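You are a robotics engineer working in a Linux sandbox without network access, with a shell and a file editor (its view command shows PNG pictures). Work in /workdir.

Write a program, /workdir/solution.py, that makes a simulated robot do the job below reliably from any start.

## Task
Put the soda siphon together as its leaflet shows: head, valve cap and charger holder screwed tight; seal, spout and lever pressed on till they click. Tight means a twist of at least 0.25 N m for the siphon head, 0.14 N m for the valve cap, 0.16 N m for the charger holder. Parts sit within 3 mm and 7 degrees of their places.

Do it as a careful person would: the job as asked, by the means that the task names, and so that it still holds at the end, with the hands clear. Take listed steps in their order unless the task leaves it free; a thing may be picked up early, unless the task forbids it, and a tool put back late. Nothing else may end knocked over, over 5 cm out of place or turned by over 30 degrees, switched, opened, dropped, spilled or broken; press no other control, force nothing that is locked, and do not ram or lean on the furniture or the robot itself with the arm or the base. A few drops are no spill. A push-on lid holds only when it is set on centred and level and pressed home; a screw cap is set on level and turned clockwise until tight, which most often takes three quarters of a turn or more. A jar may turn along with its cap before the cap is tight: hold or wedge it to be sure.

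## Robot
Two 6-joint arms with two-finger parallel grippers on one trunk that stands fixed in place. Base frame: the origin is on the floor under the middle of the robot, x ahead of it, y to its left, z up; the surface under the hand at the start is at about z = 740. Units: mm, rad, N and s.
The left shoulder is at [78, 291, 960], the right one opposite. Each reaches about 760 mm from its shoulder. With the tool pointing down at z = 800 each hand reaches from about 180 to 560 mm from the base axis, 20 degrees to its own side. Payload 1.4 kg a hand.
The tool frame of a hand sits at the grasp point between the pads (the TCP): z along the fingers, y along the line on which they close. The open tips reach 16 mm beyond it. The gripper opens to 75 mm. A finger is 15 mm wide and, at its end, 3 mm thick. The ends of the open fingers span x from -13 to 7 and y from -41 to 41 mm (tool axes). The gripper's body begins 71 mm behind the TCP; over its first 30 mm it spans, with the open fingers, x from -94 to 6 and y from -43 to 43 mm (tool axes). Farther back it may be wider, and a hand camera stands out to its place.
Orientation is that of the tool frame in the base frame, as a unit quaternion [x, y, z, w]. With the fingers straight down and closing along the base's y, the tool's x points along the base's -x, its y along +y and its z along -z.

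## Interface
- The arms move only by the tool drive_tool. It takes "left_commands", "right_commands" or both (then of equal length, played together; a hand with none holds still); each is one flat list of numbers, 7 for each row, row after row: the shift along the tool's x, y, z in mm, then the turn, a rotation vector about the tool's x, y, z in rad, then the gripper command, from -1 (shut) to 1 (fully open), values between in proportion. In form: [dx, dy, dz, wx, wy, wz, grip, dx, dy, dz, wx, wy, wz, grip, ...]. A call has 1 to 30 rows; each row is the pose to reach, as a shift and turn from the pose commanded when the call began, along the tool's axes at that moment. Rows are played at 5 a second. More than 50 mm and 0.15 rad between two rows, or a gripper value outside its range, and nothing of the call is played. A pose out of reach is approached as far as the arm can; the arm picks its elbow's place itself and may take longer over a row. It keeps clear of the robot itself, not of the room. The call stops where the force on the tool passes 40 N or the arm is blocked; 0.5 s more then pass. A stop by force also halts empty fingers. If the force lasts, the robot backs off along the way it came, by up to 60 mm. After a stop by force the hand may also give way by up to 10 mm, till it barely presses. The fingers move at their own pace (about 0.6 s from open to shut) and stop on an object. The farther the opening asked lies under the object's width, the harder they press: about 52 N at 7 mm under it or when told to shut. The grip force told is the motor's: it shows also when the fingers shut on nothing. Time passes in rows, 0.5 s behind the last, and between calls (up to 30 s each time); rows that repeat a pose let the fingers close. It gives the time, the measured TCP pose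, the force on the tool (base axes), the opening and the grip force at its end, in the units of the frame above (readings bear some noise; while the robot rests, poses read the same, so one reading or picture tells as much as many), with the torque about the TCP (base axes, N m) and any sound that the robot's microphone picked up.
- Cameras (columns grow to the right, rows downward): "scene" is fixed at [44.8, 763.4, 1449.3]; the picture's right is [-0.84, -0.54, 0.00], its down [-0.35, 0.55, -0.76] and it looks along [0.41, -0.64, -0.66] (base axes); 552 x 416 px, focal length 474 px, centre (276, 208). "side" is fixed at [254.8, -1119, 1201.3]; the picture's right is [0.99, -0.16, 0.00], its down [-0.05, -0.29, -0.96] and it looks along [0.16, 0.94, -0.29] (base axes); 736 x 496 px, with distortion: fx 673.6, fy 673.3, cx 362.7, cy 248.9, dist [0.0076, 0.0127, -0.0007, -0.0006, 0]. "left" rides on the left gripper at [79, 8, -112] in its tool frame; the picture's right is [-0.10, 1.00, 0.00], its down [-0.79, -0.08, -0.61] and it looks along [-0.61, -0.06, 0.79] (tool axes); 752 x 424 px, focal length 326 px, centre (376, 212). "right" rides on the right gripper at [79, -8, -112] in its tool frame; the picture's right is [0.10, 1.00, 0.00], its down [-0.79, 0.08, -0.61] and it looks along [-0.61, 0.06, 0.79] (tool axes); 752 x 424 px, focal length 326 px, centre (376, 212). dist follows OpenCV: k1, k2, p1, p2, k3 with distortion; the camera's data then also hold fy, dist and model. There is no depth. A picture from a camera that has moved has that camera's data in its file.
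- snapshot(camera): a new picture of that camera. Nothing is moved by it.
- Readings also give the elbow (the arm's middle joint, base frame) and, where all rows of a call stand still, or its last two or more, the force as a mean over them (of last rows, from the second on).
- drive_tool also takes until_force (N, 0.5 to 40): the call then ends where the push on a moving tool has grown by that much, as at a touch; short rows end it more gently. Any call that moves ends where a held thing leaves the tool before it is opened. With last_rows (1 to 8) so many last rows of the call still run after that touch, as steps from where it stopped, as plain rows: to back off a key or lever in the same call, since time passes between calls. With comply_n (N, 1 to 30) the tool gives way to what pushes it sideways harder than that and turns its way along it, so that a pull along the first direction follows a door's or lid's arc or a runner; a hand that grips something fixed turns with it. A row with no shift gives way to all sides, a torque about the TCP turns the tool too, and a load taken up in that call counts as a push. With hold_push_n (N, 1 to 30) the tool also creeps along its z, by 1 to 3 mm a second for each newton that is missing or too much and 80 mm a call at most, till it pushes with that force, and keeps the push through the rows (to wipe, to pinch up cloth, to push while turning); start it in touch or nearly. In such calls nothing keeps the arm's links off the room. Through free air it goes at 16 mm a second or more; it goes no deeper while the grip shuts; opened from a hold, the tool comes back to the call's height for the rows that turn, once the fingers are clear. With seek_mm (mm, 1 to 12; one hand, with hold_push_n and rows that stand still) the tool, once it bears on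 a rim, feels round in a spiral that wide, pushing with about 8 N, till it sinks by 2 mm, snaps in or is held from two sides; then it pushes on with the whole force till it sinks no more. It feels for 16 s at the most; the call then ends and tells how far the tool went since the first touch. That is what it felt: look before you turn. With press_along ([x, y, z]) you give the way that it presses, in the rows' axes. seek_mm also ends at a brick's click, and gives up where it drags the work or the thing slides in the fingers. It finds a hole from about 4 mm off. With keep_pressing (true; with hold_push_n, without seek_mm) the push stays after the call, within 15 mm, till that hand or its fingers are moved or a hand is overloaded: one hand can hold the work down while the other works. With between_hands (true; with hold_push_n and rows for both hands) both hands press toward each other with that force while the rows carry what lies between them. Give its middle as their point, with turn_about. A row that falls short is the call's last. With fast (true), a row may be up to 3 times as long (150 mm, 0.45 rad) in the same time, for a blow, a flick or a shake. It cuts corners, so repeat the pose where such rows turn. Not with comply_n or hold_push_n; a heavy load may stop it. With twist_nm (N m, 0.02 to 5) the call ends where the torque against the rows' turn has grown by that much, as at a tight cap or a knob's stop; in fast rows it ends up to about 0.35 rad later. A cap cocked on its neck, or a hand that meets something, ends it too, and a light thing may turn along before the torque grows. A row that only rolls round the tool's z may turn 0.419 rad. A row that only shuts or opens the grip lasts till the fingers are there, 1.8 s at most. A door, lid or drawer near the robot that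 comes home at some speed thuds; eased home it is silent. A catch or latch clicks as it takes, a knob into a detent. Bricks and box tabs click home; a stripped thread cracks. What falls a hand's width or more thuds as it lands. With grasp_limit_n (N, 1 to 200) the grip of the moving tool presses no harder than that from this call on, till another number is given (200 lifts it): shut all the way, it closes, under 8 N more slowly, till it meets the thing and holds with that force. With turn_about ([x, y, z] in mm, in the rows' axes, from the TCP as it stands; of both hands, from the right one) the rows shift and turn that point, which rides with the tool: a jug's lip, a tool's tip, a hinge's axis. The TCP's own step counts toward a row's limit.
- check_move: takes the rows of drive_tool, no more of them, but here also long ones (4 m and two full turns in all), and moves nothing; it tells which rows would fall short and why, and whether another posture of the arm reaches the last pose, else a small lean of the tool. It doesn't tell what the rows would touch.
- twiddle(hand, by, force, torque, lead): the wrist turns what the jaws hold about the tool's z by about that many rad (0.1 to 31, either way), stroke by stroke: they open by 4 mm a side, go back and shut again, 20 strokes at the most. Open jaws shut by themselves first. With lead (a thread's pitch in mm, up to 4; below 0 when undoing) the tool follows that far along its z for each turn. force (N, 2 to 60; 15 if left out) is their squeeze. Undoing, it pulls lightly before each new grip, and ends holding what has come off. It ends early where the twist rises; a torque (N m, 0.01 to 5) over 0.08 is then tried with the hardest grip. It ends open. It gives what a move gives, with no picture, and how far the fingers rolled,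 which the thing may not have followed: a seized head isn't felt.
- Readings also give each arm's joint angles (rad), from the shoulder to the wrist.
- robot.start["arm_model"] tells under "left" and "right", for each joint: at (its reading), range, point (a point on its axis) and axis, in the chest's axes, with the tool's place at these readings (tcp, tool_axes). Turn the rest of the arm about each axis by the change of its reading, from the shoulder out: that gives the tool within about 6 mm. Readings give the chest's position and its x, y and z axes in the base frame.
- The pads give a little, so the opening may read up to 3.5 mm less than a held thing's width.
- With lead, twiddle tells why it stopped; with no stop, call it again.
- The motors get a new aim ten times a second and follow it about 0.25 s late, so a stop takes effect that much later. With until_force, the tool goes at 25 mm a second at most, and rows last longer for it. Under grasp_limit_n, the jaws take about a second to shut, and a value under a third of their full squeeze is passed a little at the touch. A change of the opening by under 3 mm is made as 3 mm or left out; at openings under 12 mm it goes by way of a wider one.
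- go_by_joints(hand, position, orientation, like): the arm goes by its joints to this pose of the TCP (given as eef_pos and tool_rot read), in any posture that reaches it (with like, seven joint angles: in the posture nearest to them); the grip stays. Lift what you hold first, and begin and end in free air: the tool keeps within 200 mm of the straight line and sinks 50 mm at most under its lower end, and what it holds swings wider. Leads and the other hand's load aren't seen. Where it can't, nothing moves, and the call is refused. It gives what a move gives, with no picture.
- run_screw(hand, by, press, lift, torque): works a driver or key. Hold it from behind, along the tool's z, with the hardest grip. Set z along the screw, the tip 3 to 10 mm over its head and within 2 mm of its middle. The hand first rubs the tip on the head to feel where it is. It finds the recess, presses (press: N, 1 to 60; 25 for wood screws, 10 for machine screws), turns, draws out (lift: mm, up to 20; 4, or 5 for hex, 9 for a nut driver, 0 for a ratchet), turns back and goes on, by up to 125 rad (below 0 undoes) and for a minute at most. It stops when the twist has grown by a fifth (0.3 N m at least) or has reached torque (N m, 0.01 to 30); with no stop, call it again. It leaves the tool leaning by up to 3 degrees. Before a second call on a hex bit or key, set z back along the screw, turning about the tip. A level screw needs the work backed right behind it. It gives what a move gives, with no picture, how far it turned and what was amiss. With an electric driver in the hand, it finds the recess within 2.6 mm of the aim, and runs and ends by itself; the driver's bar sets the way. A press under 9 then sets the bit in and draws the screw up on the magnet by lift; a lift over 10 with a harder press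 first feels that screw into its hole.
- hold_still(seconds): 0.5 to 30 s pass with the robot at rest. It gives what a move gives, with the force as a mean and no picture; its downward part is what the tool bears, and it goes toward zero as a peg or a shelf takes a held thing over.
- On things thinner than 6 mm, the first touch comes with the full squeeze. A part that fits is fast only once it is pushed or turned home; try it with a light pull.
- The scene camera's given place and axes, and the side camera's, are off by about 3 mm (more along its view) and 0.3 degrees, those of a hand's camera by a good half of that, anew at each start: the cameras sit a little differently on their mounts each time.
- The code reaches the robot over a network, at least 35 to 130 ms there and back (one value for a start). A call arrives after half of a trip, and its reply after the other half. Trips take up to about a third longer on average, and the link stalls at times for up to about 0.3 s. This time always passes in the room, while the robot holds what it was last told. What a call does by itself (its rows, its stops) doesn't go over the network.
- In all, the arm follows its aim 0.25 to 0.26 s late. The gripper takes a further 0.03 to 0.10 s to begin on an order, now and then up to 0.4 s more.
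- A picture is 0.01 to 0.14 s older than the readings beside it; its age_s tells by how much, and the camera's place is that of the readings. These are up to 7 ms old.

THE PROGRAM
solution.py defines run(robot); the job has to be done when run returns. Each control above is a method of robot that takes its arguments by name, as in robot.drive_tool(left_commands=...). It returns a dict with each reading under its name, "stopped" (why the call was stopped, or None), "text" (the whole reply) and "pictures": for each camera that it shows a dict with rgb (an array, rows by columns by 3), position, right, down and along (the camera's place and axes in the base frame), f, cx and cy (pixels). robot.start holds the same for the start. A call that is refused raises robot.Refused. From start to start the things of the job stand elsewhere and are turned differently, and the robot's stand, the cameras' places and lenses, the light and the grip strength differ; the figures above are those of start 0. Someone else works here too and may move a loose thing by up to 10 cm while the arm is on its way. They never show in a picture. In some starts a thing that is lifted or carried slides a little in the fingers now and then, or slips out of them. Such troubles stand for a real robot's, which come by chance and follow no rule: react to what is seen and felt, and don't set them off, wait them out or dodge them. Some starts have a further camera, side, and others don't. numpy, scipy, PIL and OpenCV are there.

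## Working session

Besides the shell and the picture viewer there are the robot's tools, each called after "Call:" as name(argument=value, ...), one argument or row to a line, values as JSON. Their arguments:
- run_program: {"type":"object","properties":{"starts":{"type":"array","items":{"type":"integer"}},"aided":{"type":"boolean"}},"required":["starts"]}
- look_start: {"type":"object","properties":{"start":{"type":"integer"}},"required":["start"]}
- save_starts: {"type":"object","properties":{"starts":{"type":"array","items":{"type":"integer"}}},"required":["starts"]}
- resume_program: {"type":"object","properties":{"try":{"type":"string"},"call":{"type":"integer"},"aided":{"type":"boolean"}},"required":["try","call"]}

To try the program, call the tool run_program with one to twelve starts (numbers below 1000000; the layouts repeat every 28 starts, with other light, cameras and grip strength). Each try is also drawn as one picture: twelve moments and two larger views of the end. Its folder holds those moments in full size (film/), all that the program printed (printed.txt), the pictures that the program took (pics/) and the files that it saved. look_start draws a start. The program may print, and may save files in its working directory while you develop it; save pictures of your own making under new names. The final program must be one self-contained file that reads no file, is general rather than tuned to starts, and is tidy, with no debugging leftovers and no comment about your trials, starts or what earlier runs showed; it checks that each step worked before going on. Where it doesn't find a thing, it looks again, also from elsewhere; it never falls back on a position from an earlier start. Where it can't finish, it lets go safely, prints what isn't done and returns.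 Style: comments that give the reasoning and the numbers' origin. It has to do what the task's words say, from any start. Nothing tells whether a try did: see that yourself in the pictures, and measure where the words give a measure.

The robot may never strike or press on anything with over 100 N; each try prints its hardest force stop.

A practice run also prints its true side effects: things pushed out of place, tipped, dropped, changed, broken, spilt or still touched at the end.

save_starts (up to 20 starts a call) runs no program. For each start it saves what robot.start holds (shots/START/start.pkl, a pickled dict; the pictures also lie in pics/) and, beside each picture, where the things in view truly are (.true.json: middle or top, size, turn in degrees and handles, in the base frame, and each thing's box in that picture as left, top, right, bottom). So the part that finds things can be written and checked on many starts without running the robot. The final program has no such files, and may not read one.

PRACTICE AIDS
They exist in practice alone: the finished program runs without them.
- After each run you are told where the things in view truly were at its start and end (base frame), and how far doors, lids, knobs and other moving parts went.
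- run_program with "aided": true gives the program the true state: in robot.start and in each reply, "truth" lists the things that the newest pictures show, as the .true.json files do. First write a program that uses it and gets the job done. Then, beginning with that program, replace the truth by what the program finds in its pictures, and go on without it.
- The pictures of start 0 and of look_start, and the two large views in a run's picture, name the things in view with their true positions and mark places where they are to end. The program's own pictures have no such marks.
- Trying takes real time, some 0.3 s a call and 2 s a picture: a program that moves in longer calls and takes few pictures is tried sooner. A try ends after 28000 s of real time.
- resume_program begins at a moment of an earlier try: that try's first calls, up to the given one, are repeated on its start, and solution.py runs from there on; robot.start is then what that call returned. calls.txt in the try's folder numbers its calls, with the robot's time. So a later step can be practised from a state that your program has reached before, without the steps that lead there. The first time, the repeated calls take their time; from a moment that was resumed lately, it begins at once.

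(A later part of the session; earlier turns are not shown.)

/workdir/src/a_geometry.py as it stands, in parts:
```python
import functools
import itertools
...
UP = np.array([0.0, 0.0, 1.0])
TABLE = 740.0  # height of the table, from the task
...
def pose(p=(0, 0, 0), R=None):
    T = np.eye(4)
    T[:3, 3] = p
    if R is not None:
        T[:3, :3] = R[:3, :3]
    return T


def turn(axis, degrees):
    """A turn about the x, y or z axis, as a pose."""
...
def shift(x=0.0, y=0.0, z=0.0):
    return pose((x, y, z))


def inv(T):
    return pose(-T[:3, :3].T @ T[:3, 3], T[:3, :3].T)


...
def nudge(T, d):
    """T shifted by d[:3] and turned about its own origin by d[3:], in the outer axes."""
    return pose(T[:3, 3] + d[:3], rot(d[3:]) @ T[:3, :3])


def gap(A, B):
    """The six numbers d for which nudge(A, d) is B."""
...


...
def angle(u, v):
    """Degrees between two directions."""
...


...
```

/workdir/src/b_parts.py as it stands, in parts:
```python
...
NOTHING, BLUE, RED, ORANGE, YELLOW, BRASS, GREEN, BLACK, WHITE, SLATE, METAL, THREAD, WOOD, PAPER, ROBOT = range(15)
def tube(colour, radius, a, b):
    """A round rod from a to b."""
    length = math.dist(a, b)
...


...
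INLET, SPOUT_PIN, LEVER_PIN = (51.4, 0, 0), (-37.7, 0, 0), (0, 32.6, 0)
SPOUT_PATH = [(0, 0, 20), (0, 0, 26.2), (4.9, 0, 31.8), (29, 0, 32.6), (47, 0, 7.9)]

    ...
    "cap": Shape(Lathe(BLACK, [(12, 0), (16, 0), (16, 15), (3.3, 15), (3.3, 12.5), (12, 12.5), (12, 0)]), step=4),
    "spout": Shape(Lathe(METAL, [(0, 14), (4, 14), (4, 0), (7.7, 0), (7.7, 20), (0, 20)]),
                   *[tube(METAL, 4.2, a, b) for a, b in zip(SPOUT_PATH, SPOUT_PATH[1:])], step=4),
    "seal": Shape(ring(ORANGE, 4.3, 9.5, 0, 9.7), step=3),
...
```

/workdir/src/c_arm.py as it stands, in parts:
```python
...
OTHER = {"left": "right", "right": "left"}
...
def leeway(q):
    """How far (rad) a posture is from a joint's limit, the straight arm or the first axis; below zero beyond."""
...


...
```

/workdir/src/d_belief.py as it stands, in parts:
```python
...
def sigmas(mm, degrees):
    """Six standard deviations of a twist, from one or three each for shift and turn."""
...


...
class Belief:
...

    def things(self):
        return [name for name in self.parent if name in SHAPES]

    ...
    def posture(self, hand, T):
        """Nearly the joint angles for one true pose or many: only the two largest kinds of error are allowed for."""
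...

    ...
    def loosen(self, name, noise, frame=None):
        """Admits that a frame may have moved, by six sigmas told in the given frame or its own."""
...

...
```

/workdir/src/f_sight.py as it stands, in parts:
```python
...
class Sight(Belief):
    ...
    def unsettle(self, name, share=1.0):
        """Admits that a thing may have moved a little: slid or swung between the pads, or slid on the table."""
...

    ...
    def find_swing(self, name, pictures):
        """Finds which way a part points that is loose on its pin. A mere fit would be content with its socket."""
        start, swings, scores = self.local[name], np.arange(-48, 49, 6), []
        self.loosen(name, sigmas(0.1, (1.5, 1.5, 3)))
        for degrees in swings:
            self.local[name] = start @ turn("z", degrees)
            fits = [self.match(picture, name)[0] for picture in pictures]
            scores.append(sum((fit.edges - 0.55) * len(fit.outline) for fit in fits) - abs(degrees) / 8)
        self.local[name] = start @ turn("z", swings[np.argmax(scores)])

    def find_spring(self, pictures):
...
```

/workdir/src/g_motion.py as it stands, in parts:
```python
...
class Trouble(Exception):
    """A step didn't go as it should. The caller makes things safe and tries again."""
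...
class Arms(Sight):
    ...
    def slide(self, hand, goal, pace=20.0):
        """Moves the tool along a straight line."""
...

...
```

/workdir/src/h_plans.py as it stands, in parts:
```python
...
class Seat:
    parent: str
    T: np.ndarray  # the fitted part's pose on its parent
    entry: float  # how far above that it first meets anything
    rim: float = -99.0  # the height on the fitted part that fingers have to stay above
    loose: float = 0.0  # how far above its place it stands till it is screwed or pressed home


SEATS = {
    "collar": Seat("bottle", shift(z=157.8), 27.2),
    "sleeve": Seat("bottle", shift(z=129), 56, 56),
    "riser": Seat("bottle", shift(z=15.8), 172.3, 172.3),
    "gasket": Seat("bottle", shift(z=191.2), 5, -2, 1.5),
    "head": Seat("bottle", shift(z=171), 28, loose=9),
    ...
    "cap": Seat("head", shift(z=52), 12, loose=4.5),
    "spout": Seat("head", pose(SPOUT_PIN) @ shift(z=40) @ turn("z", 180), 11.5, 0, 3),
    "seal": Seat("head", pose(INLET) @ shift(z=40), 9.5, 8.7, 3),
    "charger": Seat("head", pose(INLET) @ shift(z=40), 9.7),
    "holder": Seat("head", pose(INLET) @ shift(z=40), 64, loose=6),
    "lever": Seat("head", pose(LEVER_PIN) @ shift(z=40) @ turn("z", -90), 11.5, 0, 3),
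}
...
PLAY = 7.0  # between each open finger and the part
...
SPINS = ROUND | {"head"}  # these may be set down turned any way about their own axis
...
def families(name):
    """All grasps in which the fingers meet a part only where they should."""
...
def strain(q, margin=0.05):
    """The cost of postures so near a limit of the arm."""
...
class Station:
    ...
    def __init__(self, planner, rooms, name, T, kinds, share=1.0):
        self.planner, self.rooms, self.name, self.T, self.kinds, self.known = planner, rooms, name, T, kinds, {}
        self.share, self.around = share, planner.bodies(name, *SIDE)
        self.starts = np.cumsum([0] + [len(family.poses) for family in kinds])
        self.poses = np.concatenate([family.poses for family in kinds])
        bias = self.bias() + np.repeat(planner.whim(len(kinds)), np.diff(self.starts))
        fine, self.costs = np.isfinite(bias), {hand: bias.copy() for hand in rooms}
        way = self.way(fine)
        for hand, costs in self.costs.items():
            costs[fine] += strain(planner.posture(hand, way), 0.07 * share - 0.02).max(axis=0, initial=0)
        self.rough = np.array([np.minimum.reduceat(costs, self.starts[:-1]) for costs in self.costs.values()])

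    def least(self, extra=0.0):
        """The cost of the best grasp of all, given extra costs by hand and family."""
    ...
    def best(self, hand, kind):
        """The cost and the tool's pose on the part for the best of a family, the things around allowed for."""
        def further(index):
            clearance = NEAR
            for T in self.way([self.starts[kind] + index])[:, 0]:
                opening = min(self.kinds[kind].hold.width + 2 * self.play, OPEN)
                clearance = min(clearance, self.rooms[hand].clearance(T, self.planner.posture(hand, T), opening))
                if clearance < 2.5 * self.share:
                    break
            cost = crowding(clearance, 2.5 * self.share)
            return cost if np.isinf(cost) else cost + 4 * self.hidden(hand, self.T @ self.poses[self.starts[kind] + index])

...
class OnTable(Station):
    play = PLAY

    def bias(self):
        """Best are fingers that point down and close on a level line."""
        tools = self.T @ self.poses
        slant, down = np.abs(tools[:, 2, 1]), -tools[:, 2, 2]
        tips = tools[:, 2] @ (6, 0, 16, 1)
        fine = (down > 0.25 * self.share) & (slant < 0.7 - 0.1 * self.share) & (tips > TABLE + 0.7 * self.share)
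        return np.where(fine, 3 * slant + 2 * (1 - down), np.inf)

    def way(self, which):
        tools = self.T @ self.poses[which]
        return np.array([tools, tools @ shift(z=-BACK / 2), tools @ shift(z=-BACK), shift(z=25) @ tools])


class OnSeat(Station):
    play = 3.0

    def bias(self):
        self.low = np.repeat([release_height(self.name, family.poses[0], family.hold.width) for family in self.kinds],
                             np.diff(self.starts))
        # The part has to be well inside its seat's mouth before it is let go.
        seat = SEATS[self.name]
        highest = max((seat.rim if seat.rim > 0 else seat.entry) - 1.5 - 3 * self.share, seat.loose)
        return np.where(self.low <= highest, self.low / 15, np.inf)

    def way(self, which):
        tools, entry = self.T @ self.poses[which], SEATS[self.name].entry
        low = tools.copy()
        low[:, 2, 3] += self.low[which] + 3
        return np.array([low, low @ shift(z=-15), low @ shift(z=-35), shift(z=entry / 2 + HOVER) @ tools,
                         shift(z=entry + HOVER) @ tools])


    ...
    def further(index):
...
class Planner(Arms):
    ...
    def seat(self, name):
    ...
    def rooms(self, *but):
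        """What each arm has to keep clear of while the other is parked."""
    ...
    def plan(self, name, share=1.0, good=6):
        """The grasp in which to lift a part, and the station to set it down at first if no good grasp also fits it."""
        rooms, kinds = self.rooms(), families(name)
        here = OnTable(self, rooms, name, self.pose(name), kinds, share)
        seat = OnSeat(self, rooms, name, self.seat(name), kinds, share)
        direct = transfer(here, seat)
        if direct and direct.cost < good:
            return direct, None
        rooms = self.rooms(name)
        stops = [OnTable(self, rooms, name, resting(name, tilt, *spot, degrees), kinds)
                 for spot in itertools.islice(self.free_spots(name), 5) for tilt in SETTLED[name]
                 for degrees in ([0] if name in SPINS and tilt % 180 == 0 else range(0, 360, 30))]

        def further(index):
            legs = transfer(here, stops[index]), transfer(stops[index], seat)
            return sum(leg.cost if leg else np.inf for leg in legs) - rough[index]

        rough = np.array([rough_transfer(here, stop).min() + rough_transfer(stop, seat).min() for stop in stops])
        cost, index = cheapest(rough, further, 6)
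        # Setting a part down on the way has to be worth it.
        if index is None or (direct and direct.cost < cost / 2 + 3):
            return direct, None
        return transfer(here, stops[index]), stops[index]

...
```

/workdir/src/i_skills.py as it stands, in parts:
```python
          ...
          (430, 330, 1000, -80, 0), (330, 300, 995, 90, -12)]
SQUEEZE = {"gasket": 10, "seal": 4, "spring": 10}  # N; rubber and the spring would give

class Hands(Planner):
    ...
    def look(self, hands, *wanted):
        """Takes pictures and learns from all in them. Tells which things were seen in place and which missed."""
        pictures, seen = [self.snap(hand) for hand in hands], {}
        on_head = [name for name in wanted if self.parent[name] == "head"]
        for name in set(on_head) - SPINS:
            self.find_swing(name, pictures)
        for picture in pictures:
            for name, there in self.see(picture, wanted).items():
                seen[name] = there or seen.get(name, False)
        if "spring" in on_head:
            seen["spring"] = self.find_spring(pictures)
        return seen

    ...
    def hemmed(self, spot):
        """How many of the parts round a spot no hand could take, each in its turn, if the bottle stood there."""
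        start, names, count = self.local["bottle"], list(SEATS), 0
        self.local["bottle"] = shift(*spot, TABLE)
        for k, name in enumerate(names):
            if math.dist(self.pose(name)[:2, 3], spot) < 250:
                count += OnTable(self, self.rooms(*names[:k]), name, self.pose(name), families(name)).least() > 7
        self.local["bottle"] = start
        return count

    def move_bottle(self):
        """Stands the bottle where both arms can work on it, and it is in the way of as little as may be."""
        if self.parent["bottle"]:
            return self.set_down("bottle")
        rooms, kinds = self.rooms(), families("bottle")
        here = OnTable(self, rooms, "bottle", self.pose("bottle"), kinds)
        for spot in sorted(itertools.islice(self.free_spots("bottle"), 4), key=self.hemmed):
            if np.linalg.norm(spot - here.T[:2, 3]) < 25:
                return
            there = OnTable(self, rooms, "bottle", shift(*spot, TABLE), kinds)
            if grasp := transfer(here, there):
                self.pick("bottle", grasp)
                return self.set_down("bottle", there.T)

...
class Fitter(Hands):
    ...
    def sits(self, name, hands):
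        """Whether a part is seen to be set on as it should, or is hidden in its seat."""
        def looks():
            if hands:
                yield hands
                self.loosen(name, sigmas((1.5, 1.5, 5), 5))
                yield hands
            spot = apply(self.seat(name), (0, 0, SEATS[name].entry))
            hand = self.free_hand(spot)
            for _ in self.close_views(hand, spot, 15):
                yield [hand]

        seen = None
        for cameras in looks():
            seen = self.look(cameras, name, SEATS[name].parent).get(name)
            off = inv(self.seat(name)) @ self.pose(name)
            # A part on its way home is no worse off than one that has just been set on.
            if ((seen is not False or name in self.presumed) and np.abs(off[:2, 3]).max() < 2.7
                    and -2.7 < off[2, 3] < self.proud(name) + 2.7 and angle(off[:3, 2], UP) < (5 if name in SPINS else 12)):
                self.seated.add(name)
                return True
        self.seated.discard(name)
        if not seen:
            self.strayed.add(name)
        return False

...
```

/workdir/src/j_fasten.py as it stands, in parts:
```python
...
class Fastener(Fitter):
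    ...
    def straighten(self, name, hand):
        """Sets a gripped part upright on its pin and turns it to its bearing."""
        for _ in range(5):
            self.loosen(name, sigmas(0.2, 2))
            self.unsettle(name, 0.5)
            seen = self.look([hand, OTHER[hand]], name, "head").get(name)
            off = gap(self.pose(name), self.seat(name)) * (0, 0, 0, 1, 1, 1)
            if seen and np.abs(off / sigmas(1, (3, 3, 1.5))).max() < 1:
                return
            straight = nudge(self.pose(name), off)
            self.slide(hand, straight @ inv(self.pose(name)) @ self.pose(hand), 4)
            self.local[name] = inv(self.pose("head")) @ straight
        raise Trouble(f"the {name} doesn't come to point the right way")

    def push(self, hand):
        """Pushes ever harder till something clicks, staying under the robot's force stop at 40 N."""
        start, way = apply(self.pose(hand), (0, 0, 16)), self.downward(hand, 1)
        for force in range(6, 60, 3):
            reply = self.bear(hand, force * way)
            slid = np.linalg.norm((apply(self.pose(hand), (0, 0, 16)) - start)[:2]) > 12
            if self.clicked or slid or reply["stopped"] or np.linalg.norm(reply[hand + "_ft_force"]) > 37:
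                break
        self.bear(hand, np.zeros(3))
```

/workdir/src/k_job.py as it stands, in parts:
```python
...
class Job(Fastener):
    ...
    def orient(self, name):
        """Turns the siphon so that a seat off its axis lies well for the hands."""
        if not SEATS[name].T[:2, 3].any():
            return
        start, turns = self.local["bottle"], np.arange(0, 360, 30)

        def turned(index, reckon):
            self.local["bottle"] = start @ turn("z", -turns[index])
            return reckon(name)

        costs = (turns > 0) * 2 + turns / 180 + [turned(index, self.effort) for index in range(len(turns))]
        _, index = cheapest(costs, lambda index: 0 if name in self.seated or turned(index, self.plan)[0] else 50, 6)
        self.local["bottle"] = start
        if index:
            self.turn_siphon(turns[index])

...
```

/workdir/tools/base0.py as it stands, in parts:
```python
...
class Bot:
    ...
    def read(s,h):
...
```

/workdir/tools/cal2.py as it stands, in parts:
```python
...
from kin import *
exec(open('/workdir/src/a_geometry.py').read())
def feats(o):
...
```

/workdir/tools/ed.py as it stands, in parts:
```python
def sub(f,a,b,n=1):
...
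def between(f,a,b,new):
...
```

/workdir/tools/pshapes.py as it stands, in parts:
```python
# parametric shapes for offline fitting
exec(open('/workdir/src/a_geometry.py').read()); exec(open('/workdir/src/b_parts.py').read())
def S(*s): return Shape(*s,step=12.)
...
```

View /workdir/view/a.png

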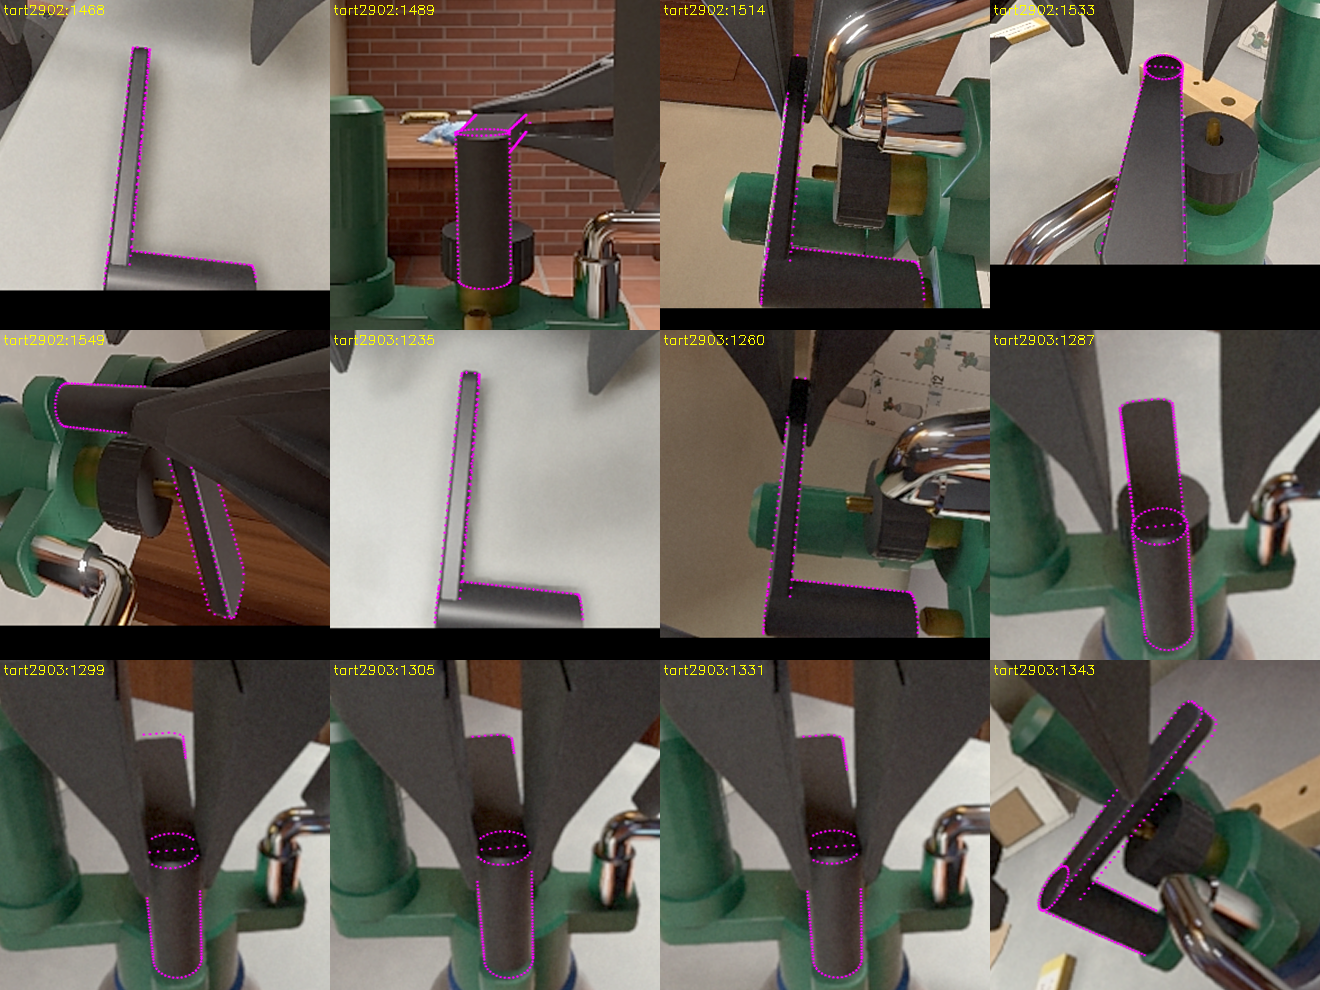

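```bash
cd /workdir; export OPENBLAS_NUM_THREADS=1; head -30 src/a_geometry.py; python - <<'E'
exec(open('/workdir/tools/ed.py').read())
sub('b_parts.py','SPOUT_PATH = [(0, 0, 20), (0, 0, 26.2), (4.9, 0, 31.8), (29, 0, 32.6), (47, 0, 7.9)]',
 'SPOUT_PATH = [(x, 0, z) for x, z in ((0, 19.2), (0, 24.9), (2.3, 29.3), (7.5, 31.4), (25.8, 31.4), (31.4, 28.5), (46, 5.4))]')
sub('b_parts.py','(7.7, 0), (7.7, 20), (0, 20)]),\n                   *[tube(METAL, 4.2,','(7.7, 0), (7.7, 19.2), (0, 19.2)]),\n                   *[tube(METAL, 4.9,')
sub('i_skills.py','SQUEEZE = {"gasket": 10, "seal": 4, "spring": 10}  # N; rubber and the spring would give',
 'SQUEEZE = {"riser": 20, "gasket": 10, "seal": 4, "spring": 10}  # N; thin plastic, rubber and the spring would give')
# gasket: rests higher and may tilt
sub('h_plans.py','"gasket": Seat("bottle", shift(z=191.2), 5, -2, 1.5),','"gasket": Seat("bottle", shift(z=191.2), 5, -2, 2),')
sub('i_skills.py','''angle(off[:3, 2], UP) < (5 if name in SPINS else 12)):''','''angle(off[:3, 2], UP) < SEATS[name].droop):''')
sub('h_plans.py','''    loose: float = 0.0  # how far above its place it stands till it is screwed or pressed home
''','''    loose: float = 0.0  # how far above its place it stands till it is screwed or pressed home
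    droop: float = 5.0  # and by how many degrees it may lean till then
''')
sub('h_plans.py','shift(z=191.2), 5, -2, 2),','shift(z=191.2), 5, -2, 2, 9),')
sub('h_plans.py','turn("z", 180), 11.5, 0, 3),','turn("z", 180), 11.5, 0, 3, 12),')
sub('h_plans.py','turn("z", -90), 11.5, 0, 3),','turn("z", -90), 11.5, 0, 3, 12),')
sub('h_plans.py','shift(z=40), 9.5, 8.7, 3),','shift(z=40), 9.5, 8.7, 3, 9),')
# supposing
sub('d_belief.py','''    def things(self):''','''    @contextlib.contextmanager
    def supposing(self, name, T):
        """Has a thing stand at another pose for a while, to reckon with."""
        start, self.local[name] = self.local[name], inv(self.pose(self.parent[name])) @ T
        try:
            yield
        finally:
            self.local[name] = start

    def things(self):''')
sub('a_geometry.py','import functools','import contextlib\nimport functools')
sub('h_plans.py','''        rooms = self.rooms(name)
        stops = [''','''        stops = [''')
sub('h_plans.py','''        def further(index):
            legs =''','''        def further(index):
            with self.supposing(name, stops[index].T):
                stops[index].rooms = self.rooms()
            legs =''')
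between('i_skills.py','        start, names, count = self.local["bottle"]','    def move_bottle','''        names = list(SEATS)
        with self.supposing("bottle", shift(*spot, TABLE)):
            return sum(OnTable(self, self.rooms(*names[:k]), name, self.pose(name), families(name)).least() > 7
                       for k, name in enumerate(names) if math.dist(self.pose(name)[:2, 3], spot) < 250)

''')
sub('k_job.py','''        start, turns = self.local["bottle"], np.arange(0, 360, 30)

        def turned(index, reckon):
            self.local["bottle"] = start @ turn("z", -turns[index])
            return reckon(name)
''','''        turns = np.arange(0, 360, 30)

        def turned(index, reckon):
            with self.supposing("bottle", self.pose("bottle") @ turn("z", -turns[index])):
                return reckon(name)
''')
sub('k_job.py','''        self.local["bottle"] = start
        if index:''','''        if index:''')
# pivot allowance
sub('h_plans.py','''        for hand, costs in self.costs.items():
            costs[fine] += strain(planner.posture(hand, way), 0.07 * share - 0.02).max(axis=0, initial=0)
''','''        for hand, costs in self.costs.items():
            costs[fine] += strain(planner.posture(hand, way), 0.07 * share - 0.02).max(axis=0, initial=0)
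            for degrees in self.pivots:
                costs[fine] += 2 * (leeway(planner.posture(hand, way[0] @ turn("y", degrees))) < 0)
''')
sub('h_plans.py','    play = PLAY\n','    play, pivots = PLAY, ()\n')
sub('h_plans.py','    play = 3.0\n','    play, pivots = 3.0, (-7, 7)  # the hand has to make up for a part that pivots between the pads\n')
# swing: only a clear gain moves the part; none while it is gripped
sub('f_sight.py','''            scores.append(sum((fit.edges - 0.55) * len(fit.outline) for fit in fits) - abs(degrees) / 8)
        self.local[name] = start @ turn("z", swings[np.argmax(scores)])
''','''            # Seen from the side, all swings look much alike, and their scores differ by 15 edge points by chance.
            scores.append(sum((fit.edges - 0.55) * len(fit.outline) for fit in fits) - 15 * (degrees != 0) - abs(degrees) / 8)
        self.local[name] = start @ turn("z", swings[np.argmax(scores)])
''')
sub('i_skills.py','''        for name in set(on_head) - SPINS:
            self.find_swing(name, pictures)
''','''        for name in set(on_head) - SPINS:
            if min(self.grip.values()) > 0:  # shut fingers hold it still, and would pass for its edges
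                self.find_swing(name, pictures)
''')
between('j_fasten.py','''        for _ in range(5):
            self.loosen(name, sigmas(0.2, 2))''','    def push','''        for turns in range(5):
            self.loosen(name, sigmas(0.2, (2, 2, 1)))
            self.unsettle(name, 0.5)
            seen = self.look([hand, OTHER[hand]], name, "head").get(name)
            off = gap(self.pose(name), self.seat(name)) * (0, 0, 0, 1, 1, 1)
            if seen and np.abs(off / sigmas(1, (3, 3, 1.5))).max() < 1 + turns / 4:
                return
            straight = nudge(self.pose(name), off)
            self.slide(hand, straight @ inv(self.pose(name)) @ self.pose(hand), 4)
            self.local[name] = inv(self.pose("head")) @ straight
        raise Trouble(f"the {name} doesn't come to point the right way")

''')
E
grep -n "self.grip\b" src/*.py | head -20; cat tools/full.py; cat tools/t_dry.py | head -60
```

```text
import functools
import itertools
import math
from dataclasses import dataclass

import cv2
import numpy as np
from scipy.sparse.csgraph import dijkstra
from scipy.spatial import ConvexHull, cKDTree
from scipy.spatial.transform import Rotation


# ---------------------------------------------------------------------------
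# Poses: 4 x 4 matrices, in mm
# ---------------------------------------------------------------------------

UP = np.array([0.0, 0.0, 1.0])
TABLE = 740.0  # height of the table, from the task


def unit(v):
    return v / np.linalg.norm(v, axis=-1, keepdims=True)


def rot(vector):
    """Rotation matrix of a rotation vector."""
    return cv2.Rodrigues(np.asarray(vector, float))[0]


def rotvec(R):
src/g_motion.py:130:        self.robot, self.grip, self.chance = robot, dict.fromkeys(SIDE, OPEN), np.random.default_rng(0)
src/g_motion.py:155:        grip = 2 * self.grip[hand] / OPEN - 1
src/g_motion.py:227:        if opening and opening != self.grip[hand] and room.clearance(self.pose(hand), self.q[hand], opening, True) > 8:
src/g_motion.py:232:        if opening and opening != self.grip[hand]:
src/g_motion.py:236:        self.grip[hand] = min(opening, OPEN)
src/i_skills.py:27:            if min(self.grip.values()) > 0:  # shut fingers hold it still, and would pass for its edges
src/i_skills.py:132:            if self.grip[hand] != opening:
_run = run
@brief
def run(robot):
    global Job
    J = Job; job = start(robot, J); Job = lambda robot: job
    try: _run(robot)
    finally: Job = J; print('time', job.last['time_s'], 'calls', job.robot.n)
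# dry run of the whole job with perfect arms and no pictures: finds exceptions, missing plans and routes
exec(open('/workdir/tools/fake.py').read())
import traceback
EDGE={0:230,1:280,2:280,4:320,5:220,6:270,7:310,9:270,10:270,11:370,12:270,15:220,16:220,17:220}
class Fake:
    class Refused(Exception): pass
    def __init__(s,w): s.w=w; s.T={h:w.read[h] for h in SIDE}; s.g=dict.fromkeys(SIDE,75.); s.t=0; s.n=0; s.width=0; s.turned=0; s.catch=0; s.cmd=dict(s.T); s.push=False
    def drive_tool(s,**kw):
        h='left' if 'left_commands' in kw else 'right'; rows=np.reshape(kw[h+'_commands'],(-1,7)); s.n+=1; s.t+=len(rows)/5+.7; stop=None; text=''
        assert len(rows)<=30; P=[pose()]+[pose(r[:3],rot(r[3:6])) for r in rows]
        for a,b in zip(P,P[1:]):
            d=gap(a,b)
            if np.linalg.norm(d[:3])>50 or np.linalg.norm(d[3:])>.15: raise s.Refused(f'row too long {d}')
        if not(s.w.force[h].any() or s.push): 
            for p in P:
                if leeway(joints(h,s.T[h]@p))<-.05: print('   beyond limits',joints(h,s.T[h]@p)); break
        if not s.push: s.T[h]=s.T[h]@P[-1]
        want=(rows[-1,6]+1)*37.5; s.g[h]=want if want>1 else s.width-1
        if 'twist_nm' in kw:
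            s.turned+=1
            if s.turned%7==0: stop='twist'
        r=dict(stopped=stop,text=text,time_s=s.t,heard='snap' if s.push and s.w.force[h][2]<-15 else '')
        for k in SIDE:
            r.update({k+'_eef_pos':s.T[k][:3,3],k+'_tool_rot':Rotation.from_matrix(s.T[k][:3,:3]).as_quat(),k+'_joint angles':np.insert(joints(k,s.T[k]),2,0),k+'_gripper_width':s.g[k],k+'_ft_force':np.zeros(3),k+'_ft_torque':np.array([0,0,.7])})
        return r
class Dry(Job):
    def look(s,hands,*wanted): s.robot.n+=len(hands); return dict.fromkeys(wanted,True)
    def snap(s,h): s.robot.n+=1
    def see(s,p,wanted,others=True): return dict.fromkeys(wanted,True)
    def squeeze(s,name,hand,width,force): s.robot.width=width; super().squeeze(name,hand,width,force)
    def bear(s,h,f):
        s.robot.push=True; r=super().bear(h,f); s.robot.push=False; return r
    def lower(s,name,goal,aside):
        s.robot.catch+=1
        if s.robot.catch<=CATCH: super().lower(name,SEATS[name].entry,aside); return False
        s.robot.catch=0; return super().lower(name,goal,aside)
    def pick(s,m,g): s.out.append(f'{m[:3]} {g.hand[0]}{g.cost:.1f}/{angle(g.T[:3,2],-UP):.0f}'); super().pick(m,g)
    def turn_siphon(s,d): s.out.append(f'turn{d}'); super().turn_siphon(d)
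    def fetch(s,m):
        try: super().fetch(m)
        except Trouble as e:
            pickle.dump((0,{k:v for k,v in s.__dict__.items() if k not in('robot','last','chance','held')}),open(f'/tmp/fetch{n}{m}.pkl','wb')); raise
    def recover(s): s.strayed.clear()
    def view(s,*a):
        v=super().view(*a)
        if not v: s.out.append('NOVIEW')
        return v
    def screw(s,m):
        s.robot.turned=0; super().screw(m)
    def tighten(s,h,mid,tq):
        for m in THREADS:
            if m in s.seated and m not in s.done: s.local[m]=s.local[m]@shift(z=-s.height(m))
        return super().tighten(h,mid,tq)
_route=Room.route
def route(s,a,b,m):
    try: return _route(s,a,b,m)
    except Trouble:
        print('   route',s.hand,[x.name for x in traceback.extract_stack()][-6:-2],a,b,'clear',round(s.clearance_at(a),1),round(s.clearance_at(b),1),'out',outreach(a).round(),outreach(b).round(),chain(s.hand,a)[0][:3,3],chain(s.hand,b)[0][:3,3])
        w=s.sight; pickle.dump((0,{k:v for k,v in w.__dict__.items() if k not in('robot','last','chance','held')}|dict(held=dict.fromkeys(SIDE),ab=(s.hand,a,b))),open(f'/tmp/route{n}.pkl','wb')); raise
Room.route=route
```

```bash
cd /workdir; export OPENBLAS_NUM_THREADS=1; (python tools/t_dry.py 0 11 > /tmp/d1.txt 2>&1 &  python tools/t_dry.py 0 14 > /tmp/d2.txt 2>&1; wait); cut -c1-400 /tmp/d1.txt /tmp/d2.txt; python tools/build.py tools/full.py
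```

```text
11 bot l2.6/50>[440. 350.] | col l2.3/10 | sle l3.4/80 | ris l2.1/110 | ris l3.1/70 | gas l3.1/20 | hea r4.2/40 | hea l2.7/20 | pis l4.9/60 | spr r1.6/0 | spr l3.7/20 | cap r2.2/0 | cap l2.4/20 | turn330 | spo l6.0/40 | turn150 | sea r2.1/30 | sea l3.9/20 | cha l1.0/30 | hol r1.7/110 | turn180 | lev r2.1/90 cpu 110 robot 1809 calls 1134
14 bot l1.3/30>[270. -50.] | col r3.4/10 | sle l2.5/20 | ris l2.7/70 | gas l3.1/20 | hea r2.7/20 | pis l2.9/40 | spr r3.7/20 | cap r2.6/30 | turn90 | spo r2.3/90 | spo l3.3/60 | sea l4.5/40 | cha l1.4/90 | hol r2.0/90 | turn270 | lev r3.2/90 | lev r3.4/90 cpu 99 robot 1567 calls 1019
```

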